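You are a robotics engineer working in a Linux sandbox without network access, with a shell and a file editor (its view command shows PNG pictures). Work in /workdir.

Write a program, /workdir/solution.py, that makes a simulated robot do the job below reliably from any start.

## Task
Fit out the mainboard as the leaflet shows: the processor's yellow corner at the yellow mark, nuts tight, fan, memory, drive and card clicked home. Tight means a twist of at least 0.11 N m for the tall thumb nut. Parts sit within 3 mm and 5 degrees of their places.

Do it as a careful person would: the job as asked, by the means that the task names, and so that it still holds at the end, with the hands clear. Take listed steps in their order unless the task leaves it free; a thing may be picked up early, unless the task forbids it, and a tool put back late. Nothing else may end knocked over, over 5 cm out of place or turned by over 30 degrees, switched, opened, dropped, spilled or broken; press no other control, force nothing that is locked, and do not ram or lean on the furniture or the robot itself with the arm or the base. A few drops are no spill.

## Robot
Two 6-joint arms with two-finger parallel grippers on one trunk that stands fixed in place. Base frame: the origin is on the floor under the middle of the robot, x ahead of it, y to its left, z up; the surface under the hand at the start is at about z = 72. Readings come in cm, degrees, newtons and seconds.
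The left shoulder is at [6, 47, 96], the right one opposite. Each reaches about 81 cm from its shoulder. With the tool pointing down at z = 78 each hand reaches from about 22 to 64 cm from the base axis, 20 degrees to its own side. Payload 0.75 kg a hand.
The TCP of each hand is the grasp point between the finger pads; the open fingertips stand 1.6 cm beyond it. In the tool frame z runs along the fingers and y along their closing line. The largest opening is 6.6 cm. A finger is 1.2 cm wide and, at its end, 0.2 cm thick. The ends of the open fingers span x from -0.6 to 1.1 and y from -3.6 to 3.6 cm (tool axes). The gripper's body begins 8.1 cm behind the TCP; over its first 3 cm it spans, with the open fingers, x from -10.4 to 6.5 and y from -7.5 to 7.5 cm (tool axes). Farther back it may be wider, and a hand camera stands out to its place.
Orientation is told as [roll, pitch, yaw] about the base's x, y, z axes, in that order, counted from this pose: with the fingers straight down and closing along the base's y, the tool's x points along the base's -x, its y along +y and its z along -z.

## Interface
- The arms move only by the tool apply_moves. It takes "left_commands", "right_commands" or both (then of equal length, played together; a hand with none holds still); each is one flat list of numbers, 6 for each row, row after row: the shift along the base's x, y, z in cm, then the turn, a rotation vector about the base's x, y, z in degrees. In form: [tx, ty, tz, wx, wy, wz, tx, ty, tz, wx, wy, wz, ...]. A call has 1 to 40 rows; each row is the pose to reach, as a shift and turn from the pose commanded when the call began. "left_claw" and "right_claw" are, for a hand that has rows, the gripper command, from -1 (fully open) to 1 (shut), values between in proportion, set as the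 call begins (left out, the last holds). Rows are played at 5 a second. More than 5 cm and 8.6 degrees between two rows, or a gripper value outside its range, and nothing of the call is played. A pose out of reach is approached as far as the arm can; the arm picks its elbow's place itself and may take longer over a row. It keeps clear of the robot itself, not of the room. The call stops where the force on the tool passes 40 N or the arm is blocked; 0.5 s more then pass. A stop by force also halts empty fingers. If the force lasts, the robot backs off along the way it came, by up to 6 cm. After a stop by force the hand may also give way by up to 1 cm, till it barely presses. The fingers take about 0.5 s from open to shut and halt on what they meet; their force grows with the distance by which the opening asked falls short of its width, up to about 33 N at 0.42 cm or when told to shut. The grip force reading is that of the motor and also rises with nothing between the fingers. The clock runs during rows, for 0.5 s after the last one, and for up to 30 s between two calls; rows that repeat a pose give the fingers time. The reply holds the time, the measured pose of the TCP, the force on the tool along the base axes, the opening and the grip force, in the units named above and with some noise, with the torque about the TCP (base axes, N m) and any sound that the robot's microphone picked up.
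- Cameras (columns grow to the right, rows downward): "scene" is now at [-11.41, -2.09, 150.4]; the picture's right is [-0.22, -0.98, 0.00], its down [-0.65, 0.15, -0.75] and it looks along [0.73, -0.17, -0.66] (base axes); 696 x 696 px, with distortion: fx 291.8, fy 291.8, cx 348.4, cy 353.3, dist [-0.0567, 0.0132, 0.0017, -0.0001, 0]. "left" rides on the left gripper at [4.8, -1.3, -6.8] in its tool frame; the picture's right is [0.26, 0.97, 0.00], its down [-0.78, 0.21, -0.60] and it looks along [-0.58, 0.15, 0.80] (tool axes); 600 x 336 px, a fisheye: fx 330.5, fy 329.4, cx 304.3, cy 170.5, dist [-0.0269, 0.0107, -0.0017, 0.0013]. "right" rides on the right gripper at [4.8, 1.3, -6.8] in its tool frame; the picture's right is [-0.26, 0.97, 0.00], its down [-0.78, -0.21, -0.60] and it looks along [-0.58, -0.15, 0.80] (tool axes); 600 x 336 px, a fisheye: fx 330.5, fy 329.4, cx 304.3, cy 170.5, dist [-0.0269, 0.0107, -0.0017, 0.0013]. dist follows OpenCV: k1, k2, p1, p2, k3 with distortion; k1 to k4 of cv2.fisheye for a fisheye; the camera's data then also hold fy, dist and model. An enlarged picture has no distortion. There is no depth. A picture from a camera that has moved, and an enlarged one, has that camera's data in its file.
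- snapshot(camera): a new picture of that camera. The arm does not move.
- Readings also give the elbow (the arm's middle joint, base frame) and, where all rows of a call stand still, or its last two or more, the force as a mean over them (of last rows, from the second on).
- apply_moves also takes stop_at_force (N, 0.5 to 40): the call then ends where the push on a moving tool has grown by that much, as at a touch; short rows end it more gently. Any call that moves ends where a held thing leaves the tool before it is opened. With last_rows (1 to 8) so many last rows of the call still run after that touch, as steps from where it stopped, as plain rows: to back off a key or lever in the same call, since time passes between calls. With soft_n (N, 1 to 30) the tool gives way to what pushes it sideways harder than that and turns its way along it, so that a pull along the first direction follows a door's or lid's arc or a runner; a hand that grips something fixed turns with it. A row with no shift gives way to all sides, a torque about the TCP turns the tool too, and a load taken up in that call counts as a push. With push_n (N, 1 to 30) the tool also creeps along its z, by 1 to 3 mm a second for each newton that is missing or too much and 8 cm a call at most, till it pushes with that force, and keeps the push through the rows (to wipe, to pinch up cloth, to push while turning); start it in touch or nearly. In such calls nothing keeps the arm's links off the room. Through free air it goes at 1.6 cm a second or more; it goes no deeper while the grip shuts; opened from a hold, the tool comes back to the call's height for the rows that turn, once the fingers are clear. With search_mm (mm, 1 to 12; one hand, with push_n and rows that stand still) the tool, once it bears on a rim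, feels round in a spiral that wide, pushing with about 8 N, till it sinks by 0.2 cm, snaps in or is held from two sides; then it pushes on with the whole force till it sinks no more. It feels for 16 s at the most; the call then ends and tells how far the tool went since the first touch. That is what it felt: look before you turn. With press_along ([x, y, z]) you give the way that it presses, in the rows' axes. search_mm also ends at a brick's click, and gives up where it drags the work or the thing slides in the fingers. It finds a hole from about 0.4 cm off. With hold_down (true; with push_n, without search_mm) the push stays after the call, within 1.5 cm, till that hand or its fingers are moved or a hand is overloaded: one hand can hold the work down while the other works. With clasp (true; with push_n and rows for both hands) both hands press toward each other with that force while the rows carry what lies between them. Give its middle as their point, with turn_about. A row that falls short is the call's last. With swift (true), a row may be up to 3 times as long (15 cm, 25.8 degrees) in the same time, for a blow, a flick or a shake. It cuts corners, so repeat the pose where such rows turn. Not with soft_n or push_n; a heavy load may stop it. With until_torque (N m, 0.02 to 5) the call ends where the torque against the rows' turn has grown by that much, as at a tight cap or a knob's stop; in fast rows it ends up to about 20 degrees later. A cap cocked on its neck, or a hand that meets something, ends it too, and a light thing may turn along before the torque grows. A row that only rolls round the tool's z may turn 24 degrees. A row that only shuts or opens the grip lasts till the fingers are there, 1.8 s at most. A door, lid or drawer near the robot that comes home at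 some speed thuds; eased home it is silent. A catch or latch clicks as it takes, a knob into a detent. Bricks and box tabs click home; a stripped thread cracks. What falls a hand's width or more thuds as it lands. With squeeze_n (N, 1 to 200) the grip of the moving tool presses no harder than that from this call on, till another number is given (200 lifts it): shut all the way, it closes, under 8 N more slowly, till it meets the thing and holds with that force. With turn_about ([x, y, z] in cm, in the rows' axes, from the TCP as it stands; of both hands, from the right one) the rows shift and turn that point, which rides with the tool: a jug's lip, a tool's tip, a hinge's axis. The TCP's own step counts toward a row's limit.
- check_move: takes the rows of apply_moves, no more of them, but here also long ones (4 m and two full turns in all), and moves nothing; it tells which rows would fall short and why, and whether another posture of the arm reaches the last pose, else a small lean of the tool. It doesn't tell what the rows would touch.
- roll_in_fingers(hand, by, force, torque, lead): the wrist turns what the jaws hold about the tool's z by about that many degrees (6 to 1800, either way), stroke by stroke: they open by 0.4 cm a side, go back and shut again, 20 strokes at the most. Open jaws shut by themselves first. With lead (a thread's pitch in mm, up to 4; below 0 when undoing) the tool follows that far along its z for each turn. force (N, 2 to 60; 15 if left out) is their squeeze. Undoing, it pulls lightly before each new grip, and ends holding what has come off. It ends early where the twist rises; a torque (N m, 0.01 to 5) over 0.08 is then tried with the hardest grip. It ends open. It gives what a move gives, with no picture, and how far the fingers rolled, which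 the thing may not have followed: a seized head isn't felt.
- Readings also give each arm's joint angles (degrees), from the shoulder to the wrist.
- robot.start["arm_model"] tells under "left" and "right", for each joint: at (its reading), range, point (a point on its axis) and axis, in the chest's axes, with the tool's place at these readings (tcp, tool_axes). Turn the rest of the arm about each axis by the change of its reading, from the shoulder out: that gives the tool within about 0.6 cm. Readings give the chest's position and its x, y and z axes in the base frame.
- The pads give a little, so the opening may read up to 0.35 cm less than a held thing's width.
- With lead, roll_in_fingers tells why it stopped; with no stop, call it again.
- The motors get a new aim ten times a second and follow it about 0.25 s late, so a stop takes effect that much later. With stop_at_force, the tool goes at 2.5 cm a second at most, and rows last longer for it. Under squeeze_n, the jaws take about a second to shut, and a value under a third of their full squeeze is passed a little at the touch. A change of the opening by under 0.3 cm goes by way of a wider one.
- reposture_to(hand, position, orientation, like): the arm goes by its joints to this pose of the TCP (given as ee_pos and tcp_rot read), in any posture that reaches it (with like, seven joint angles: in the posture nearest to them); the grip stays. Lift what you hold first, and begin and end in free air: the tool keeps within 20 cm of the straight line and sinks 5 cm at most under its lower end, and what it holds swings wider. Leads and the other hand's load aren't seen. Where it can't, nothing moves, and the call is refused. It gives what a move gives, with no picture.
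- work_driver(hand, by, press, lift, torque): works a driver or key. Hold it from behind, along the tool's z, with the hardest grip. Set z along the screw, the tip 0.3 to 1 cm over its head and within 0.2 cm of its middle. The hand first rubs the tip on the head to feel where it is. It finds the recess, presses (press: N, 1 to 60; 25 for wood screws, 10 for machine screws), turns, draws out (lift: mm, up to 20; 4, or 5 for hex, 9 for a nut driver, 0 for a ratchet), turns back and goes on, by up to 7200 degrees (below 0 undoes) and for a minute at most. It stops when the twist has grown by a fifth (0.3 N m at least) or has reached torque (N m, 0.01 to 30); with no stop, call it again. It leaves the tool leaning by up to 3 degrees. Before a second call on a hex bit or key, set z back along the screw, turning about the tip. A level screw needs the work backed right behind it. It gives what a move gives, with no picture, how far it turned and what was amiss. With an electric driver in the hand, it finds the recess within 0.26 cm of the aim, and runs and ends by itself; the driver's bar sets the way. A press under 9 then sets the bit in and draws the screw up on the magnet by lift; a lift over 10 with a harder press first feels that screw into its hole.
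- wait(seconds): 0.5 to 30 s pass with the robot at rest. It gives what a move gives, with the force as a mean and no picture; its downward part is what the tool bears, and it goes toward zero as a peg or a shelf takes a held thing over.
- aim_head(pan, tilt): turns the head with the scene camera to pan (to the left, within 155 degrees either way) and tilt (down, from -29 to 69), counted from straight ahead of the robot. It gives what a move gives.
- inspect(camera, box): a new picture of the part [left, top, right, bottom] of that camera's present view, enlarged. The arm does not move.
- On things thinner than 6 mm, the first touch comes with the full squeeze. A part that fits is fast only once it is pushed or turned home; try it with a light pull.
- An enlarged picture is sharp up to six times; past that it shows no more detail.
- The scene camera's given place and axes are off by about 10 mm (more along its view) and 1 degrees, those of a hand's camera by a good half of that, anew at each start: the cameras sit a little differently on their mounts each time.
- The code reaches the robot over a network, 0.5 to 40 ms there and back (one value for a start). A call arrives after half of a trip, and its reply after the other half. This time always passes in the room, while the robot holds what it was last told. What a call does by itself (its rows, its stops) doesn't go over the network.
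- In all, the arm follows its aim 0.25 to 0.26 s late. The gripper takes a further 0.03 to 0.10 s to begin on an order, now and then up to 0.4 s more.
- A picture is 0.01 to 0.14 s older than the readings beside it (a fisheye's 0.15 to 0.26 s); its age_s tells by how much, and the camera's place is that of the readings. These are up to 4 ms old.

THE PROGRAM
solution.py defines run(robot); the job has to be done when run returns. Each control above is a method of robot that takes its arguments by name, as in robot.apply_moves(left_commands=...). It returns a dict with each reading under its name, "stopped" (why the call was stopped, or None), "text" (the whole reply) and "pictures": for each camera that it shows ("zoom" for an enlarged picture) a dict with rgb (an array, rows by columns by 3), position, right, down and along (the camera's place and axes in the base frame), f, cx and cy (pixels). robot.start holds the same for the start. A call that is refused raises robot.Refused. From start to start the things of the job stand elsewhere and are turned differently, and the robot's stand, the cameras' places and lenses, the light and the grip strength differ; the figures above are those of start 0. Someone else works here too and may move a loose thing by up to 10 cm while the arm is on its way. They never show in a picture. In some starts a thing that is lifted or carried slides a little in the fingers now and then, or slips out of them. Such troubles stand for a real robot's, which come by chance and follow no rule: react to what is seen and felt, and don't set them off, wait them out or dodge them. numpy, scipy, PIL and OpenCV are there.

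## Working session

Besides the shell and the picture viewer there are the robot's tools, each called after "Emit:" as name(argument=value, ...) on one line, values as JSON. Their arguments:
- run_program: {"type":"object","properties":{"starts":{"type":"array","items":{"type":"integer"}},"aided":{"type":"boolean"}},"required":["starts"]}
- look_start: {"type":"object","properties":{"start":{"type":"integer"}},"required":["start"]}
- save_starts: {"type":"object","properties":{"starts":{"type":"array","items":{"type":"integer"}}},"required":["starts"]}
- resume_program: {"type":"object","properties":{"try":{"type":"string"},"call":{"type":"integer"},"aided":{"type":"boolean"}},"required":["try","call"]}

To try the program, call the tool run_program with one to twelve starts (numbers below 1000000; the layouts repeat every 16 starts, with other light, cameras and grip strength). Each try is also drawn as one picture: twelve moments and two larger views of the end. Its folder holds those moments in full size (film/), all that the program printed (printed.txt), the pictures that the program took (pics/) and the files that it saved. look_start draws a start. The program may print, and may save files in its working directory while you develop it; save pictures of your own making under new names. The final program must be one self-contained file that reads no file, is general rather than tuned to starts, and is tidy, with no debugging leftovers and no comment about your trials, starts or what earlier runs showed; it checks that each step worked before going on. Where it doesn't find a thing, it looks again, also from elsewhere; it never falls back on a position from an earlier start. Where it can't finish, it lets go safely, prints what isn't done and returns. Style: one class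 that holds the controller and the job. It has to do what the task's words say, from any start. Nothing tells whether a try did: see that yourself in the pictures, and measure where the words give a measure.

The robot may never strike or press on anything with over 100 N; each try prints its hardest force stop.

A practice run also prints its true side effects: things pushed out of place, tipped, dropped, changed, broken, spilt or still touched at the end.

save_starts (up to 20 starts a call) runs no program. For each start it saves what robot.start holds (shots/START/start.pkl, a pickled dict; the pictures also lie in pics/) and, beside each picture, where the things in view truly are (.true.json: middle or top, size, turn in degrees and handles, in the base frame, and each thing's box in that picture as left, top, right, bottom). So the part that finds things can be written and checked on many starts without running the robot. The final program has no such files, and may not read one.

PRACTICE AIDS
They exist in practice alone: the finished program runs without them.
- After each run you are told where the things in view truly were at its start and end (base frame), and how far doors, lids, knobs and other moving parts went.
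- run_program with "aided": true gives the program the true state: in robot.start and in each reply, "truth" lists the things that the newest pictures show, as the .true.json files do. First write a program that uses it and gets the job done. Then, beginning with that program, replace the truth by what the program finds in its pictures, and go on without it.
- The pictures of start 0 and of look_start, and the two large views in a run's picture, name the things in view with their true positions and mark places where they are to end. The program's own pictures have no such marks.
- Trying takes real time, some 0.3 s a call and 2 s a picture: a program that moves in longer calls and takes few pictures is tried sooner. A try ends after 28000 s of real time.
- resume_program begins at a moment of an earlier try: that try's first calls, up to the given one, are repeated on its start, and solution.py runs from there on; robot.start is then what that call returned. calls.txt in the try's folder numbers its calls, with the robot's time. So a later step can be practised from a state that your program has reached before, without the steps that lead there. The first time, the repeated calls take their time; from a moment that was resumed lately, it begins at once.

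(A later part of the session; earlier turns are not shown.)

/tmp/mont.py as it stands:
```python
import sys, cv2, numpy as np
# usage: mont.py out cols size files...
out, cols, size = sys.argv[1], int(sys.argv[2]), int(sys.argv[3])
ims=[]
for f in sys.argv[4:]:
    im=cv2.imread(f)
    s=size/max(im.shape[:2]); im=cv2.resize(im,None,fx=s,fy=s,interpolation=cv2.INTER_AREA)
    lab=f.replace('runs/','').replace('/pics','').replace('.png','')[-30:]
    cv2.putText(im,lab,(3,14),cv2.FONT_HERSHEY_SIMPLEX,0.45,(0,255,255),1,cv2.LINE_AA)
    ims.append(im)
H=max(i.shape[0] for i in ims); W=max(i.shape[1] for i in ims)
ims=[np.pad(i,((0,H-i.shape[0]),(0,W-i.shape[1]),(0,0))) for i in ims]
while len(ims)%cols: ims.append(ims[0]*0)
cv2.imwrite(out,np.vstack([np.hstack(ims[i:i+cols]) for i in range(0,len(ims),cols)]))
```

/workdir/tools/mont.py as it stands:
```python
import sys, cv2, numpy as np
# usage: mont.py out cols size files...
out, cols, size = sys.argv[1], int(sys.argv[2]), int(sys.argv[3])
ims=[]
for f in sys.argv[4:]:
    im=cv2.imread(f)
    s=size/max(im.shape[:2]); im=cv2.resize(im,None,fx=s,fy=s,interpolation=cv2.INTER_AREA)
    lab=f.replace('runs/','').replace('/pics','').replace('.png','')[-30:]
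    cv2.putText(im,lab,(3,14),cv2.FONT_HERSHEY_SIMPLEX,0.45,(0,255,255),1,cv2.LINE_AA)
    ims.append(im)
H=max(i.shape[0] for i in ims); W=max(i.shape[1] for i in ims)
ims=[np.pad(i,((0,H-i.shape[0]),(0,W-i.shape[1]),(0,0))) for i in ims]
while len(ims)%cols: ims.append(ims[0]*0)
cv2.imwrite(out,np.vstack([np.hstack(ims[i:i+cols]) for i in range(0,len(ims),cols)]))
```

```bash
cd /workdir; cat /tmp/top.txt; cut -c1-420 /tmp/t28.txt; for r in 042; do grep -v "    follow" runs/$r*/log.txt | grep -v "took over\|learn\|found\|stroke\|checkpoint" | cut -c1-200 | head -220; done
```

```text
top - 04:46:40 up  9:38,  0 users,  load average: 1.53, 0.91, 0.39
Tasks: 84 total, 3 running, 81 sleep, 0 d-sleep, 0 stopped, 0 zombie
%Cpu(s): 97.6 us,  2.4 sy,  0.0 ni,  0.0 id,  0.0 wa,  0.0 hi,  0.0 si,  0.0 st 
MiB Mem :   3984.8 total,   2820.9 free,   1060.1 used,    326.7 buff/cache     
MiB Swap:      0.0 total,      0.0 free,      0.0 used.   2924.7 avail Mem 

  PID USER      PR  NI    VIRT    RES    SHR S  %CPU  %MEM     TIME+ COMMAND
 8351 agent     20   0  783744 410284  50324 R 109.2  10.1   3:27.71 python3.13
 8372 agent     20   0  800660 421412  52676 R  94.3  10.3   1:00.17 python3.13
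  438 root      20   0   23576  17868   5536 S   5.0   0.4   1:48.11 python3.13
    1 root      10 -10   68060  15376  10040 S   0.0   0.4   1:13.68 process_a+
    2 root      20   0       0      0      0 S   0.0   0.0   0:00.00 kthreadd
    3 root      20   0       0      0      0 S   0.0   0.0   0:00.00 pool_work+
    4 root       0 -20       0      0      0 I   0.0   0.0   0:00.00 kworker/R+
    5 root       0 -20       0      0      0 I   0.0   0.0   0:00.00 kworker/R+
16 0.25 [0.49 1.58 0.46] [0.34, 0.41, 0.5, 0.53, 0.45, 0.47, 0.4, 0.34, 0.29, 0.0, 0.05, 0.03, 0.13, 0.1, 0.12, 0.12, 0.11, 0.12] IndexError('pop from empty list')[('search', 'drive', array([-3. , 29. ,  1.2]), 1, 0.12), ('search', 'drive', array([-3. , 29. ,  1.2]), 1, 0.11), ('search', 'drive', array([-3. , 29. ,  1.2]), 8, 0.12)] 133
17 0.30 [-0.29 -1.89 -1.18] [0.31, 0.46, 0.46, 0.47, 0.44, 0.28, 0.37, 0.38, 0.38, 0.39, 0.13, 0.43]  24
18 0.27 [-0.3  -0.23 -0.25] [0.36, 0.44, 0.52, 0.53, 0.46, 0.46, 0.33, 0.4, 0.38, 0.37, 0.14, 0.34]  27
19 0.20 [0.82 1.7  0.83] [0.36, 0.41, 0.56, 0.48, 0.37, 0.47, 0.33, 0.33, 0.23, 0.18, 0.01, 0.18, 0.15, 0.13, 0.12, 0.13, 0.09, 0.11] IndexError('pop from empty list')[('search', 'drive', array([-3. , 29. ,  1.2]), 1, 0.13), ('search', 'drive', array([-3. , 29. ,  1.2]), 1, 0.09), ('search', 'drive', array([-3. , 29. ,  1.2]), 8, 0.11)] 169
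20 0.29 [-0.08  0.68 -0.05] [0.37, 0.42, 0.49, 0.49, 0.5, 0.47, 0.41, 0.39, 0.37, 0.39, 0.35]  heatsink [ 0.13  0.11 -0.2 ] 29
21 0.24 [-0.32 -1.11 -0.81] [0.36, 0.42, 0.51, 0.54, 0.52, 0.49, 0.37, 0.38, 0.35, 0.33, 0.33]  28
22 0.30 [-0.46  0.71  0.24] [0.4, 0.55, 0.44, 0.32, 0.27, 0.25, 0.42, 0.38, 0.28, 0.27, 0.37]  26
23 0.33 [2.52 1.23 0.52] [0.3, 0.35, 0.44, 0.43, 0.32, 0.15, 0.0, 0.22, 0.26, 0.38, 0.39, 0.45, 0.0, 0.36]  67
24 0.32 [-0.48  0.71  0.55] [0.36, 0.4, 0.49, 0.48, 0.51, 0.48, 0.35, 0.41, 0.37, 0.41, 0.11, 0.37]  31
25 0.27 [-1.14  0.48 -0.34] [0.34, 0.46, 0.46, 0.46, 0.43, 0.38, 0.42, 0.49, 0.44, 0.3, 0.15, 0.31]  stick [-0.26  0.03 -0.01] card [-0.17  0.04 -0.33] 34
26 0.27 [ 0.06 -0.77 -0.01] [0.36, 0.49, 0.5, 0.49, 0.44, 0.29, 0.39, 0.37, 0.33, 0.29, 0.14, 0.32]  34
27 0.32 [-0.5  -0.77  0.49] [0.34, 0.45, 0.5, 0.52, 0.45, 0.47, 0.34, 0.39, 0.33, 0.37, 0.04, 0.14, 0.22]  60
28 0.33 [ 0.97 -1.01  0.12] [0.33, 0.48, 0.45, 0.42, 0.46, 0.28, 0.36, 0.36, 0.34, 0.04, 0.05, 0.05, 0.15, 0.1, 0.16, 0.1, 0.1, 0.09] IndexError('pop from empty list')[('search', 'drive', array([-3. , 29. ,  1.2]), 1, 0.1), ('search', 'drive', array([-3. , 29. ,  1.2]), 1, 0.1), ('search', 'drive', array([-3. , 29. ,  1.2]), 8, 0.09)] 173
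29 0.32 [ 0.2  -0.99 -0.11] [0.32, 0.48, 0.54, 0.53, 0.49, 0.52, 0.38, 0.36, 0.36, 0.39, 0.32]  24
30 0.27 [ 0.32 -0.49 -0.48] [0.37, 0.42, 0.49, 0.53, 0.47, 0.51, 0.39, 0.41, 0.28, 0.27, 0.0, 0.3]  32
31 0.25 [0.06 0.22 0.41] [0.3, 0.38, 0.45, 0.43, 0.32, 0.0, 0.28, 0.33, 0.33, 0.32, 0.36, 0.27]  heatsink [ 0.2   0.15 -0.23] 32
[0 0s] wall 04:43:53
[4 6s] board 0.2822776582680841
[7 6s] search processor [-3.  29.   1.2] 1 0.31
[7 6s] search heatsink [-3.  29.   1.2] 1 0.37
[7 6s] search nut [-3.  29.   1.2] 1 0.5
[7 6s] search nut [-3.  29.   1.2] 1 0.46
[7 6s] search nut [-3.  29.   1.2] 1 0.43
[7 6s] search nut [-3.  29.   1.2] 1 0.42
[7 6s] search fan [-3.  29.   1.2] 1 0.31
[7 6s] search stick [ -3.  -29.    1.2] 1 0.41
[7 6s] search stick [ -3.  -29.    1.2] 1 0.38
[7 6s] search drive [ -3.  -29.    1.2] 1 0.37
[7 6s] search card [ -3.  -29.    1.2] 1 0.07
[7 6s] search card [ -3.  -29.    1.2] 2 0.12
[7 6s] search card [ -3.  -29.    1.2] 12 0.21
[20 66s] PLAN processor left 7.4 pitch -10 0 skew 0.0 False False
[22 70s] sight processor True [(0.66, 0.22), (0.66, 0.22)] 518 [0.01 0.09 0.15 0.36 1.09 0.23]
[24 73s] sight processor False [(0.59, 0.21), (0.59, 0.21)] 724 [ 0.06 -0.06 -0.02 -0.09 -0.27  0.28]
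[25 76s] at grasp [-0.06  0.03  0.05  0.1   0.09  0.02]
[26 77s] gap 3.64 33.4
[28 80s] sight processor False [(0.58, 0.16), (0.58, 0.16)] 670 [ 0.02 -0.01 -0.06 -0.15 -2.19 -0.6 ]
[29 82s] apply_moves ['stopped in row 9 (left hand): the held thing left the tool; the commanded pose is now the measured one']
[30 83s] MISHAP stopped in row 9 (left hand): the held thing left the tool; the commanded pose is now the measured one
[37 91s] search processor [-3.   0.   1.2] 1 0.06
[37 91s] search processor [-3.   0.   1.2] 0 0.0
[37 91s] search processor [-3.   0.   1.2] 4 0.14
[37 91s] search processor [-3.  29.   1.2] 1 0.37
[37 91s] search card [ -3.  -29.    1.2] 1 0.05
[37 91s] search card [ -3.  -29.    1.2] 2 0.18
[37 91s] search card [ -3.  -29.    1.2] 12 0.17
[37 91s] search card [-3.   0.   1.2] 1 0.0
[37 91s] search card [-3.   0.   1.2] 2 0.07
[37 91s] search card [-3.   0.   1.2] 12 0.14
[37 91s] search card [-3.  29.   1.2] 1 0.0
[37 91s] search card [-3.  29.   1.2] 2 0.02
[37 91s] search card [-3.  29.   1.2] 12 0.16
[38 91s] search card [ -0.19 -33.59   1.2 ] 1 0.05
[38 91s] search card [ -0.19 -33.59   1.2 ] 2 0.13
[38 91s] search card [ -0.19 -33.59   1.2 ] 12 0.12
[40 154s] search card [ -0.19 -33.59   1.2 ] 1 0.0
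[40 154s] search card [ -0.19 -33.59   1.2 ] 2 0.26
[40 154s] PLAN processor left 7.5 pitch 5 0 skew 0.0 False False
[43 168s] sight processor True [(0.83, 0.29), (0.83, 0.29)] 475 [-0.12  0.05  0.11  0.84  0.98  0.53]
[45 172s] sight processor False [(0.71, 0.25), (0.71, 0.24)] 686 [ 0.07  0.04  0.04 -1.24 -0.01 -0.43]
[46 175s] at grasp [-0.15  0.06 -0.01  0.02  0.2  -0.13]
[47 176s] gap 3.63 32.8
[49 178s] sight processor False [(0.73, 0.23), (0.73, 0.24)] 737 [-0.07  0.02 -0.06  1.16 -0.17 -0.16]
[51 182s] sight processor False [(0.7, 0.35), (0.7, 0.35)] 736 [-0.   -0.01  0.03 -0.43 -0.68  0.08]
[56 190s] sight processor False [(0.44, 0.16), (0.69, 0.3)] 684 [  0.02   0.01   0.16  10.   -13.22   0.23]
[56 190s] settled [ 0.13  0.27 -0.45 -9.64 13.14 -0.19]
[57 193s] down 1 [-0.01  0.74 -0.85  1.54  0.04 -0.04] [-6.9, 2.0, 15.9]
[61 198s] sight processor False [(0.78, 0.29), (0.77, 0.29)] 690 [-0.02  0.1  -0.68 -0.56 -2.22 -0.76]
[61 198s] PLAN processor right 2.8 pitch 20 0 skew 0.0 True False
[64 212s] sight processor True [(0.91, 0.29), (0.91, 0.29)] 429 [-0.09 -0.08 -0.11  1.66  1.37 -0.24]
[66 215s] sight processor False [(0.86, 0.33), (0.86, 0.33)] 644 [-0.01 -0.04 -0.09  0.11 -0.71 -0.04]
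[67 218s] at grasp [-0.08 -0.07 -0.06 -0.03  0.1  -0.21]
[68 220s] gap 3.63 32.8
[70 222s] sight processor False [(0.79, 0.29), (0.79, 0.29)] 600 [ 0.06  0.06 -0.    0.76  1.2  -0.14]
[72 226s] sight processor True [(0.83, 0.22), (0.83, 0.22)] 599 [ 0.    0.    0.02 -1.03 -0.08 -0.01]
[74 230s] sight processor True [(0.77, 0.2), (0.77, 0.2)] 601 [-0.    0.   -0.01  0.36 -0.18 -0.03]
[74 230s] settled [ 0.15  0.03  0.35 -0.16 -0.04  0.04]
[75 233s] down 1 [-0.03 -0.09 -0.02 -0.24  0.09 -0.12] [-2.8, -0.1, 3.7]
[77 234s] sight processor True [(0.87, 0.24), (0.87, 0.24)] 594 [-0.    0.01  0.02  0.32  0.29 -0.08]
[77 234s] sits [ 0.03  0.06  0.07  0.4   0.28 -0.04]
[81 239s] sight processor True [(0.88, 0.3), (0.88, 0.3)] 644 [-0.01 -0.04 -0.13 -1.35 -0.88  0.28]
[81 239s] sits [ 0.02  0.03 -0.03 -0.96 -0.61  0.23]
[81 239s] PLAN heatsink left 14.1 pitch -35 0 skew 0.0 True (np.int64(35), np.float64(-1.4))
[84 253s] sight heatsink False [(0.74, 0.2), (0.74, 0.2)] 586 [-0.05 -0.06 -0.02 -0.72 -0.32  0.21]
[86 255s] sight heatsink False [(0.69, 0.31), (0.62, 0.29)] 1313 [ 0.1  -0.06  0.04  0.39  0.06  0.11]
[87 259s] at grasp [ 0.03 -0.09  0.11 -0.15 -0.3   0.17]
[88 260s] gap 5.53 33.8
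[89 262s] apply_moves ['stopped in row 9 (left hand): the held thing left the tool; the commanded pose is now the measured one']
[90 263s] MISHAP stopped in row 9 (left hand): the held thing left the tool; the commanded pose is now the measured one
[97 270s] search heatsink [-3.  29.   1.2] 1 0.33
[97 270s] search nut [-3.  29.   1.2] 1 0.08
[97 270s] search nut [-3.  29.   1.2] 1 0.22
[97 270s] search card [ -3.  -29.    1.2] 1 0.05
[97 270s] search card [ -3.  -29.    1.2] 2 0.17
[97 270s] search card [ -3.  -29.    1.2] 12 0.11
[97 270s] search card [-3.   0.   1.2] 1 0.0
[97 270s] search card [-3.   0.   1.2] 2 0.04
[97 270s] search card [-3.   0.   1.2] 12 0.15
[97 270s] search card [-3.  29.   1.2] 1 0.0
[97 270s] search card [-3.  29.   1.2] 2 0.03
[97 270s] search card [-3.  29.   1.2] 12 0.17
[98 270s] search card [ -0.   -33.34   1.2 ] 1 0.07
[98 270s] search card [ -0.   -33.34   1.2 ] 2 0.12
[98 270s] search card [ -0.   -33.34   1.2 ] 12 0.12
[100 333s] search card [ -0.   -33.34   1.2 ] 1 0.0
[100 333s] search card [ -0.   -33.34   1.2 ] 2 0.29
[100 333s] PLAN heatsink left 14.1 pitch -35 0 skew 0.0 True (np.int64(35), np.float64(-1.4))
[103 345s] sight heatsink False [(0.74, 0.24), (0.74, 0.25)] 569 [-0.03 -0.13  0.02 -1.11 -0.18  0.29]
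[105 347s] sight heatsink False [(0.73, 0.27), (0.69, 0.25)] 1295 [ 0.03 -0.05  0.02  0.52  0.41 -0.09]
[107 352s] at grasp [ 0.07 -0.17 -0.03 -0.23 -0.2  -0.06]
[108 354s] gap 5.55 33.4
[110 356s] sight heatsink False [(0.7, 0.26), (0.7, 0.26)] 1119 [-0.03 -0.    0.07  0.39 -0.03  0.13]
[112 364s] sight heatsink False [(0.6, 0.13), (0.6, 0.15)] 1084 [-0.01 -0.06 -0.02 -0.23 -0.23 -0.3 ]
[114 370s] sight heatsink True [(0.78, 0.28), (0.78, 0.28)] 598 [ 0.04  0.06 -0.21  0.54  0.22 -0.19]
[116 373s] sight heatsink True [(0.7, 0.3), (0.7, 0.3)] 937 [ 0.03 -0.08 -0.07 -0.39 -0.44 -0.08]
[118 376s] sight heatsink True [(0.77, 0.32), (0.77, 0.32)] 1324 [-0.2   0.03 -0.06 -0.69 -0.18  0.2 ]
[119 380s] at grasp [-0.08 -0.11 -0.   -0.08 -0.01 -0.04]
[120 381s] gap 5.52 33.2
[124 389s] sight heatsink True [(0.71, 0.24), (0.72, 0.25)] 711 [-0.   -0.01  0.06 -0.38 -0.29 -0.1 ]
[126 393s] sight heatsink True [(0.74, 0.28), (0.74, 0.3)] 1041 [ 0.   -0.    0.02  0.43  0.04 -0.04]
[128 396s] sight heatsink True [(0.69, 0.29), (0.7, 0.29)] 1166 [-0.    0.   -0.    0.07  0.03 -0.02]
[128 396s] settled [ 0.05 -0.04 -0.01  0.   -0.16  0.06]
[129 400s] down 1 [-0.06 -0.06 -0.04 -0.2   0.31 -0.26] [-3.0, -1.7, 2.7]
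[131 401s] sight heatsink True [(0.75, 0.3), (0.71, 0.3)] 1183 [ 0.03 -0.04 -0.12 -1.16 -0.32 -0.22]
[131 401s] sits [ 0.09 -0.06 -0.11 -1.07 -0.52 -0.16]
[135 407s] sight heatsink True [(0.75, 0.27), (0.75, 0.26)] 1345 [-0.02  0.03  0.02  1.3   0.58  0.25]
[135 407s] sits [ 0.06  0.01 -0.05  0.25  0.04  0.12]
[135 407s] PLAN nut right 4.2 pitch 30 0 skew 0.0 True False
[137 419s] sight nut True [(0.64, 0.16), (0.64, 0.16)] 188 [ 0.14  0.16  0.27  4.24 -6.74  2.08]
[137 419s] PLAN nut left 5.2 pitch -40 0 skew 0.0 True False
[140 435s] sight nut False [(0.78, 0.51), (0.77, 0.49)] 231 [ 0.03  0.14  0.15  0.04  0.04 -0.28]
[142 438s] sight nut False [(0.7, 0.38), (0.71, 0.38)] 404 [-0.2  -0.14  0.07 -0.14  0.31 -0.39]
[143 440s] at grasp [-0.03 -0.04  0.02 -0.1   0.1   0.02]
[144 441s] gap 1.49 32.8
[146 444s] sight nut False [(0.71, 0.25), (0.71, 0.25)] 358 [ 0.01  0.    0.01 -0.26 -0.64 -0.29]
[148 449s] sight nut True [(0.71, 0.26), (0.71, 0.26)] 352 [-0.03  0.04 -0.   -0.27 -0.24  0.02]
[150 452s] sight nut True [(0.69, 0.25), (0.7, 0.26)] 358 [-0.01  0.01  0.01  0.11 -0.02 -0.11]
[150 452s] settled [ 0.11  0.25 -0.02  0.33  0.34  0.4 ]
[151 455s] down 1 [ 0.02  0.04 -0.06  0.02  0.19 -0.02] [-6.3, 4.7, 5.8]
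[153 456s] sight nut True [(0.7, 0.22), (0.7, 0.22)] 351 [ 0.02 -0.02 -0.01 -0.3  -0.29 -0.04]
[153 456s] sits [-0.03 -0.    0.05 -0.08 -0.05  0.02]
[157 461s] sight nut True [(0.67, 0.32), (0.67, 0.32)] 404 [ 0.01 -0.01 -0.04  0.38  0.19 -0.32]
[157 461s] sits [-0.   -0.02  0.02  0.26  0.09 -0.3 ]
[157 461s] stance 70 left [120  36 180] 38.9 [ 41.  67.  36.  16.  44. -27.]
[157 461s] stance 40 left [135  36  72] 27.1 [  44.   65.   40.    1.   39. -109.]
[157 461s] stance 20 right [225  30 192] 15.3 [ 41.  58.  51.   2.  41. -15.]
[336 671s] stance 20 right [240  33   0] 14.7 [ 38.  59.  52.  17.  40. 150.]
[373 728s] MISHAP the fingers slid off the nut
[376 733s] stance 20 right [240  33   0] 15.2 [ 38.  60.  50.  16.  41. 152.]
[434 814s] stance 20 right [240  33   0] 14.7 [ 38.  59.  52.  16.  40. 152.]
[478 875s] tight False 3223.336421792038 [ 0.02  0.1   0.14  0.13  0.11 -0.02 -0.1   0.06]
[478 875s] PLAN nut right 5.1 pitch 35 0 skew 0.0 True False
[480 885s] sight nut True [(0.65, 0.15), (0.67, 0.16)] 138 [-0.96 -0.18  0.01  0.15  0.06  2.16]
[482 888s] sight nut False [(0.59, 0.23), (0.59, 0.23)] 345 [-0.   -0.03  0.06  0.13 -0.22 -0.08]
[483 891s] at grasp [-0.01  0.05  0.01  0.04 -0.06 -0.03]
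[484 892s] gap 1.5 32.4
[486 894s] sight nut False [(0.64, 0.14), (0.65, 0.16)] 267 [ 0.02 -0.07  0.02 -0.03 -0.32 -1.1 ]
[488 902s] sight nut True [(0.71, 0.06), (0.72, 0.06)] 266 [ 0.06  0.07  0.03  1.17 -0.9  -0.03]
[490 905s] sight nut True [(0.72, 0.14), (0.72, 0.14)] 272 [ 0.01 -0.01  0.   -0.18 -0.19  0.12]
[490 905s] settled [-0.06  0.18  0.12  0.25  0.09  0.12]
[491 908s] down 1 [-0.34 -0.11 -0.58 -0.37  0.66  0.41] [1.0, -1.6, 10.6]
[493 909s] sight nut True [(0.69, 0.04), (0.7, 0.04)] 269 [-0.01 -0.01 -0.   -0.17  0.12  0.16]
[493 909s] sits [ 0.33  0.09  0.56  0.31 -0.53 -0.37]
[494 922s] apply_moves ['the right tool went since the first touch: [0.0, -1.24, -1.55]', 'stopped in row 3 (right hand): it sank and bears again, or is held from two sides; the commanded pose is now 
[497 924s] sight nut True [(0.63, 0.2), (0.65, 0.27)] 266 [-0.02  0.02  0.2   1.13 -0.05  0.24]
[497 924s] sits [ 1.07 -0.75 -1.75  2.74 -2.89 -0.26]
[497 924s] MISHAP the nut doesn't go home
[502 930s] sight nut True [(0.71, 0.2), (0.7, 0.23)] 227 [-0.11  0.29 -0.01  4.41  1.67 -0.05]
[504 933s] sight nut True [(0.67, 0.35), (0.66, 0.33)] 211 [ 0.01  0.    0.01  0.14 -0.21  0.19]
[504 933s] settled [-0.07 -0.04  0.12 -0.21  0.29 -0.14]
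[505 935s] down 1 [-0.11 -0.12 -0.21 -0.28  0.41 -0.04] [-3.2, -1.3, 4.5]
[507 936s] sight nut True [(0.72, 0.39), (0.71, 0.37)] 219 [-0.03  0.03 -0.01  0.67  0.26 -0.05]
[507 936s] sits [ 0.09  0.17  0.2   0.89 -0.14 -0.05]
[508 942s] apply_moves ['the right tool went since the first touch: [0.21, -0.11, -1.38]', 'stopped in row 3 (right hand): it sank and bears again, or is held from two sides; the commanded pose is now
[511 944s] sight nut True [(0.68, 0.28), (0.68, 0.28)] 214 [ 0.03 -0.01 -0.01 -0.2  -0.38  0.01]
[511 944s] sits [ 0.95  0.34 -1.78  1.88 -2.79 -0.01]
[511 944s] MISHAP the nut doesn't go home
[516 950s] sight nut True [(0.72, 0.28), (0.71, 0.29)] 208 [-0.01  0.03  0.01  0.43  0.22  0.05]
[518 952s] sight nut True [(0.67, 0.3), (0.68, 0.32)] 201 [ 0.    0.02 -0.01  0.28  0.   -0.07]
[518 952s] settled [-0.13  0.1  -0.18 -0.4   0.3   0.2 ]
[519 955s] down 1 [-0.09 -0.2  -0.1  -0.41  0.31  0.12] [-9.5, -4.8, 3.6]
[521 956s] sight nut True [(0.73, 0.34), (0.73, 0.35)] 201 [-0.01  0.01  0.    0.12  0.16  0.02]
[521 956s] sits [ 0.1   0.21  0.12  0.41 -0.09 -0.23]
[522 977s] apply_moves ['the right tool went since the first touch: [-0.11, 0.16, -0.23]']
[525 979s] sight nut True [(0.68, 0.21), (0.72, 0.23)] 246 [ 0.11  0.44  0.17  7.33 -2.26  0.66]
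[525 979s] sits [ 1.03  1.25 -1.65 10.21 -5.   -0.05]
[525 979s] MISHAP the nut doesn't go home
[530 995s] down 1 [ 0.05 -0.09 -0.04 -0.22  0.31 -0.14] [-3.9, -7.5, 8.1]
[537 1007s] search card [ -3.  -29.    1.2] 1 0.05
[537 1007s] search card [ -3.  -29.    1.2] 2 0.09
[537 1007s] search card [ -3.  -29.    1.2] 12 0.12
[537 1007s] search card [-3.   0.   1.2] 1 0.0
[537 1007s] search card [-3.   0.   1.2] 2 0.06
[537 1007s] search card [-3.   0.   1.2] 12 0.22
[537 1007s] PLAN nut right 5.1 pitch 35 0 skew 0.0 True False
[539 1045s] sight nut True [(0.68, 0.15), (0.68, 0.15)] 142 [-0.68 -0.2  -0.08  1.47 -0.22  2.8 ]
[541 1048s] sight nut False [(0.63, 0.26), (0.47, 0.18)] 323 [-0.09  0.04  0.12 -0.88 -0.93 -0.  ]
[542 1050s] at grasp [-0.09  0.08 -0.17 -0.03  0.12  0.36]
[543 1051s] gap 1.47 33.0
[545 1054s] sight nut False [(0.7, 0.2), (0.71, 0.2)] 267 [ 0.02  0.01 -0.1  -0.5   1.3   0.22]
[547 1061s] sight nut True [(0.74, 0.04), (0.73, 0.04)] 265 [ 0.02  0.01  0.04  0.29 -0.42 -0.17]
[549 1064s] sight nut True [(0.72, 0.05), (0.73, 0.05)] 269 [ 0.01  0.   -0.    0.02 -0.12 -0.19]
[549 1064s] settled [-0.17  0.01  0.01 -0.23  0.17  0.14]
[550 1067s] down 1 [-0.26 -0.05 -0.55 -0.43  0.77 -0.17] [2.0, 1.4, 8.0]
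[552 1068s] sight nut True [(0.71, 0.04), (0.7, 0.04)] 265 [-0.02 -0.02  0.03 -0.33  0.31 -0.15]
[552 1068s] sits [ 0.22 -0.07  0.56 -0.07 -0.35 -0.02]
[553 1088s] apply_moves ['the right tool went since the first touch: [-0.05, -0.09, -0.38]']
[556 1090s] sight nut True [(0.75, 0.04), (0.74, 0.03)] 260 [ 0.16  0.06  0.27  0.95 -2.29  0.08]
[556 1090s] sits [ 0.89  0.25 -0.41  1.95 -4.29 -0.36]
[556 1090s] MISHAP the nut doesn't go home
[561 1096s] sight nut True [(0.72, 0.04), (0.72, 0.04)] 261 [-0.02  0.02  0.01  0.33  0.21 -0.12]
[563 1099s] sight nut True [(0.71, 0.05), (0.71, 0.05)] 269 [-0.01  0.   -0.    0.07  0.13  0.28]
[563 1099s] settled [-0.09 -0.06 -0.12 -0.35  0.09 -0.29]
[564 1102s] down 1 [-0.09  0.03 -0.56 -0.15  0.49 -0.25] [-11.1, -10.9, 9.1]
[566 1103s] sight nut True [(0.68, 0.03), (0.7, 0.04)] 262 [ 0.03  0.01  0.03  0.14 -0.51  0.03]
[566 1103s] sits [ 0.12 -0.06  0.58  0.23 -1.04  0.22]
[567 1124s] apply_moves ['the right tool went since the first touch: [0.11, -0.07, -0.39]']
[570 1125s] sight nut True [(0.73, 0.03), (0.73, 0.04)] 273 [ 0.03 -0.    0.15 -0.16  0.72  0.18]
[570 1125s] sits [ 0.83  0.11 -0.48  0.55 -1.81 -2.39]
[570 1125s] MISHAP the nut doesn't go home
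[575 1132s] sight nut True [(0.75, 0.03), (0.76, 0.03)] 274 [-0.04 -0.01 -0.01 -0.08  0.6   0.19]
[577 1134s] sight nut True [(0.73, 0.05), (0.74, 0.05)] 280 [-0.    0.01 -0.    0.11  0.06  0.38]
[577 1134s] settled [-0.03 -0.05 -0.14 -0.32 -0.12 -0.25]
[578 1138s] down 1 [ 0.06 -0.11  0.17 -0.03  0.03 -0.05] [-8.1, -7.4, 3.8]
[580 1139s] sight nut True [(0.72, 0.03), (0.75, 0.04)] 261 [ 0.07 -0.01  0.03  0.29 -1.33 -0.19]
[580 1139s] sits [ 0.04  0.02 -0.07  0.26 -1.19 -0.3 ]
[584 1144s] sight nut True [(0.73, 0.07), (0.73, 0.07)] 267 [-0.   -0.03 -0.02 -0.18 -0.1   0.29]
[584 1144s] sits [ 0.03 -0.   -0.09  0.15 -1.24 -0.07]
[584 1144s] stance 161 right [240  18 156] 3.7 [33. 56. 53.  8. 57. -2.]
[584 1144s] stance 70 right [225  15 168] 4.8 [35. 57. 50.  2. 60.  6.]
[584 1144s] stance 40 right [240  18 180] 6.6 [ 33.  56.  53.   8.  57. -26.]
[584 1144s] stance 20 right [240  18 180] 10.3 [ 33.  56.  53.   8.  57. -26.]
[610 1212s] stance 20 right [240  15 216] 11.0 [ 34.  58.  48.   6.  61. -60.]
[666 1296s] stance 20 right [240  15 216] 10.9 [ 34.  58.  49.   7.  60. -60.]
[680 1317s] tight True 2873.98078964379 [0.18 0.23 0.13 0.22 0.22 0.15 0.21 0.24]
[680 1317s] PLAN nut left 2.7 pitch 25 0 skew 0.0 True False
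```

```bash
cd /workdir
grep -v "    follow" runs/042*/log.txt | grep -v "took over\|found\|stroke\|checkpoint\|learn\|search" | cut -c1-200 | sed -n '/^\[680 /,$p' | head -120; python tools/mont.py view/m.png 3 520 runs/042*/ov_0488.jpg runs/042*/ov_0490.jpg runs/042*/ov_0493.jpg runs/042*/ov_0504.jpg runs/042*/ov_0518.jpg runs/042*/ov_0563.jpg
```

```text
[680 1317s] tight True 2873.98078964379 [0.18 0.23 0.13 0.22 0.22 0.15 0.21 0.24]
[680 1317s] PLAN nut left 2.7 pitch 25 0 skew 0.0 True False
[683 1326s] sight nut False [(0.79, 0.36), (0.78, 0.35)] 180 [-0.1   0.23 -0.12  2.34  0.87  0.15]
[685 1328s] sight nut False [(0.68, 0.28), (0.71, 0.3)] 232 [-0.11  0.31  0.18  4.24  2.2  -8.26]
[686 1330s] at grasp [ 0.11 -0.09 -0.16 -0.15 -0.21  0.12]
[687 1331s] gap 1.48 33.5
[689 1334s] sight nut False [(0.68, 0.14), (0.68, 0.14)] 264 [-0.14 -0.08  0.13 -0.22  1.    0.32]
[692 1345s] sight nut True [(0.73, 0.06), (0.74, 0.06)] 264 [ 0.17 -0.12 -0.08 -1.75 -2.55  0.03]
[694 1348s] sight nut True [(0.67, 0.02), (0.68, 0.02)] 270 [ 0.01 -0.02  0.   -0.29 -0.23  0.24]
[694 1348s] settled [ 0.01 -0.01  0.06 -0.01  0.33 -0.01]
[695 1351s] down 1 [-0.17  0.17 -0.41  0.53  0.51  0.07] [-2.4, 1.9, 5.9]
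[697 1352s] sight nut True [(0.71, 0.03), (0.7, 0.03)] 263 [-0.01  0.01  0.02  0.1   0.17  0.12]
[697 1352s] sits [ 0.21 -0.22  0.55 -0.39 -0.5   0.18]
[698 1370s] apply_moves ['the left tool went since the first touch: [-0.26, 0.2, -0.98]', 'stopped in row 3 (left hand): it sank and bears again, or is held from two sides; the commanded pose is now t
[701 1371s] sight nut True [(0.54, 0.02), (0.76, 0.03)] 255 [-0.47  0.3   0.46  5.64  8.36 -0.14]
[701 1371s] sits [-0.04 -0.08 -0.03  3.8   6.09  0.26]
[701 1371s] MISHAP the nut doesn't go home
[706 1378s] sight nut True [(0.78, 0.11), (0.77, 0.11)] 253 [ 0.04 -0.04  0.02 -0.93 -0.81 -0.09]
[708 1381s] sight nut True [(0.77, 0.1), (0.77, 0.1)] 257 [ 0.01  0.01 -0.    0.17 -0.15  0.12]
[708 1381s] settled [-0.2   0.19 -0.18 -0.01  0.03  0.07]
[709 1384s] down 1 [-0.07  0.02  0.03  0.35  0.14 -0.11] [4.4, -3.3, 5.3]
[711 1385s] sight nut True [(0.8, 0.1), (0.8, 0.1)] 249 [ 0.01 -0.08 -0.01 -1.22  0.31 -0.08]
[711 1385s] sits [ 0.01 -0.12 -0.08 -1.51  0.07  0.04]
[715 1391s] sight nut True [(0.81, 0.18), (0.79, 0.17)] 255 [ 0.01  0.07 -0.09  0.17  0.15 -1.72]
[715 1391s] sits [ 0.01 -0.06 -0.12 -1.31  0.26 -1.66]
[715 1391s] stance 161 left [135  30 180] 6.9 [48. 58. 52. -1. 40.  1.]
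[715 1391s] stance 70 left [135  30 180] 8.1 [48. 58. 52. -1. 40.  1.]
[715 1391s] stance 40 right [255  18  24] 9.2 [ 42.  59.  47.  10.  60. 123.]
[715 1391s] stance 20 right [240  18  24] 12.4 [ 43.  57.  51.   5.  56. 141.]
[729 1425s] MISHAP the fingers slid off the nut
[734 1435s] sight nut True [(0.31, 0.0), (0.31, 0.0)] 409 [-0.08 -1.11  0.64 -1.27 -0.55  0.22]
[734 1435s] MISHAP the nut isn't where it was
[740 1443s] PLAN nut left 3.2 pitch 25 0 skew 0.0 True False
[742 1477s] sight nut False [(0.73, 0.25), (0.76, 0.32)] 193 [-1.68 -0.17 -0.    0.02  0.08  0.34]
[742 1477s] PLAN nut left 3.1 pitch 25 0 skew 0.0 True False
[744 1480s] sight nut False [(0.65, 0.23), (0.65, 0.23)] 186 [-0.06  0.07 -0.08  0.26  0.53  0.08]
[746 1483s] sight nut False [(0.76, 0.25), (0.77, 0.27)] 265 [-0.06 -0.    0.14 -0.08  1.13  0.13]
[747 1485s] at grasp [ 0.06  0.03 -0.21  0.26  0.01  0.15]
[748 1486s] gap 1.46 33.0
[750 1489s] sight nut False [(0.67, 0.26), (0.68, 0.26)] 251 [-0.08  0.03  0.08  0.23  0.83 -0.25]
[752 1492s] sight nut True [(0.66, 0.06), (0.65, 0.06)] 252 [-0.03  0.03 -0.01  0.25  0.23  0.13]
[754 1495s] sight nut False [(0.65, 0.07), (0.65, 0.07)] 256 [-0.01 -0.01 -0.01 -0.21  0.11 -0.05]
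[754 1495s] settled [ 0.06  0.03  0.26  0.17 -0.28 -0.06]
[755 1498s] down 1 [-0.17  0.09 -0.58  0.37  0.58  0.  ] [-4.2, 4.9, 8.7]
[757 1499s] sight nut False [(0.7, 0.08), (0.7, 0.08)] 250 [-0.02  0.02  0.    0.4   0.45 -0.02]
[757 1499s] sits [ 0.2  -0.12  0.61 -0.11 -0.2  -0.  ]
[758 1518s] apply_moves ['the left tool went since the first touch: [0.05, -0.05, -0.29]']
[761 1520s] sight nut False [(0.74, 0.11), (0.73, 0.11)] 253 [-0.03  0.08  0.27  1.88  0.8   0.33]
[761 1520s] sits [ 0.73 -0.64 -0.33 -0.3  -0.92 -0.93]
[761 1520s] MISHAP the nut doesn't go home
[766 1530s] down 1 [-0.06  0.01 -0.05  0.02 -0.12  0.09] [-8.5, 5.3, 5.9]
[773 1538s] PLAN nut left 3.1 pitch 25 0 skew 0.0 True False
[775 1546s] sight nut False [(0.73, 0.29), (0.72, 0.3)] 193 [-1.76 -0.1   0.02  0.33 -0.37  0.45]
[775 1546s] PLAN nut left 3.1 pitch 25 0 skew 0.0 True False
[777 1549s] sight nut False [(0.69, 0.26), (0.75, 0.29)] 149 [ 0.27  0.47 -0.36  6.02 -4.33  1.87]
[777 1549s] PLAN nut left 3.1 pitch 25 0 skew 0.0 True False
[780 1560s] sight nut True [(0.86, 0.24), (0.86, 0.24)] 184 [-0.09 -0.34  0.4  -3.96  1.6  -0.03]
[782 1563s] sight nut False [(0.67, 0.3), (0.73, 0.33)] 207 [-0.08 -0.29  0.08 -3.67  1.05  7.52]
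[783 1565s] at grasp [ 0.06  0.03 -0.07 -0.06  0.01  0.1 ]
[784 1566s] gap 1.51 33.1
[786 1568s] sight nut False [(0.74, 0.34), (0.72, 0.33)] 265 [0.03 0.03 0.01 0.82 0.44 0.39]
[789 1581s] sight nut True [(0.73, 0.11), (0.73, 0.11)] 252 [-0.04 -0.07  0.01 -0.55  1.18  0.11]
[794 1589s] sight nut False [(0.66, 0.08), (0.66, 0.09)] 259 [-0.01 -0.02  0.01 -0.23  0.15 -0.02]
[794 1589s] settled [-0.02  0.04  0.11  0.29 -0.05 -0.04]
[795 1592s] down 1 [-0.09  0.02 -0.04  0.23  0.28  0.04] [-7.8, 8.3, 2.9]
[797 1593s] sight nut True [(0.7, 0.11), (0.72, 0.11)] 245 [-0.05 -0.   -0.01  0.62  1.31  0.12]
[797 1593s] sits [ 0.05 -0.03  0.05  0.37  0.71  0.62]
[801 1598s] sight nut True [(0.66, 0.12), (0.65, 0.11)] 267 [-0.06  0.06 -0.12  0.01 -0.01  1.9 ]
[801 1598s] sits [-0.01  0.05 -0.06  0.4   0.74  2.52]
[801 1598s] stance 161 left [135  30 180] 7.1 [48. 59. 51.  0. 40. -0.]
[801 1598s] stance 70 left [135  30 180] 8.3 [48. 59. 51.  0. 40. -0.]
[801 1598s] stance 40 right [255  18  24] 9.2 [ 42.  59.  47.  10.  60. 123.]
[801 1598s] stance 20 right [240  18  24] 12.4 [ 43.  57.  51.   5.  56. 141.]
[831 1678s] stance 20 right [240  15  36] 13.3 [ 44.  60.  45.   4.  61. 130.]
[888 1766s] stance 20 right [240  18  48] 11.8 [ 44.  57.  50.   5.  56. 117.]
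[944 1845s] stance 20 right [240  15  36] 11.7 [ 44.  60.  45.   3.  61. 131.]
[952 1857s] tight False 3214.0628908204503 [ 0.15  0.16  0.02 -0.01  0.07  0.01  0.08  0.21]
[952 1857s] PLAN nut left inf pitch -55 0 skew 0.0 True False
[952 1857s] MISHAP no hand can get at the nut
[959 1867s] PLAN nut right 11.7 pitch 45 0 skew 0.0 True False
[961 1878s] sight nut True [(0.1, 0.0), (0.11, 0.0)] 233 [-0.25 -0.01  0.79  0.21  1.05  0.41]
[961 1878s] MISHAP the nut isn't where it was
[967 1886s] PLAN nut right 11.9 pitch 45 0 skew 0.0 True False
[969 1896s] sight nut True [(0.0, 0.0), (0.47, 0.0)] 23 [-1.97  0.3   0.    0.53 -1.29  0.43]
[969 1896s] PLAN nut right 3.6 pitch -30 0 skew 0.0 True False
[971 1904s] sight nut True [(0.29, 0.0), (0.0, 0.0)] 78 [ 0.04  0.06 -0.2  -0.57  0.65  0.23]
[971 1904s] MISHAP the nut isn't where it was
[978 1913s] PLAN nut right 9.8 pitch 45 0 skew 0.0 True False
[980 1923s] sight nut True [(0.16, 0.0), (0.23, 0.0)] 260 [-2.27 -0.01  2.33 -0.97  1.45 -2.96]
[980 1923s] MISHAP the nut isn't where it was
[997 2079s] PLAN nut right 9.8 pitch 45 0 skew 0.0 True False
[999 2112s] sight nut True [(0.12, 0.0), (0.12, 0.0)] 211 [0.07 0.04 0.01 1.48 0.23 0.24]
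[999 2112s] MISHAP the nut isn't where it was
[1009 2186s] PLAN nut right 9.9 pitch 45 0 skew 0.0 True False
[1011 2198s] sight nut True [(0.0, 0.0), (0.1, 0.0)] 218 [-0.05  0.19 -0.14  3.26  2.73 -2.11]
[1011 2198s] MISHAP the nut isn't where it was
[1018 2208s] PLAN nut right 10.4 pitch 45 0 skew 0.0 True False
[1020 2245s] sight nut True [(0.25, 0.01), (0.42, 0.02)] 76 [-2.16  0.11 -0.18 -1.23  5.7   0.13]
[1020 2245s] PLAN nut right 4.5 pitch -35 0 skew 0.0 True False
[1022 2253s] sight nut True [(0.36, 0.01), (0.0, 0.0)] 58 [-0.12 -0.28  0.02 -4.52  2.85  0.38]
[1022 2253s] MISHAP the nut isn't where it was
[1022 2253s] Traceback (most recent call last):
  File "fitter", line 854, in install
  File "fitter", line 843, in advance
  File "fitter", line 583, in pick
  File "fitter", line 532, in sight
RuntimeError: the nut isn't where it was

During handling of the above exception, another exception occurred:

Traceback (most recent call last):
  File "fitter", line 898, in run
  File "fitter", line 881, in fit_out
  File "fitter", line 861, in install
AssertionError

[1026 2261s] wall 05:59:26
```

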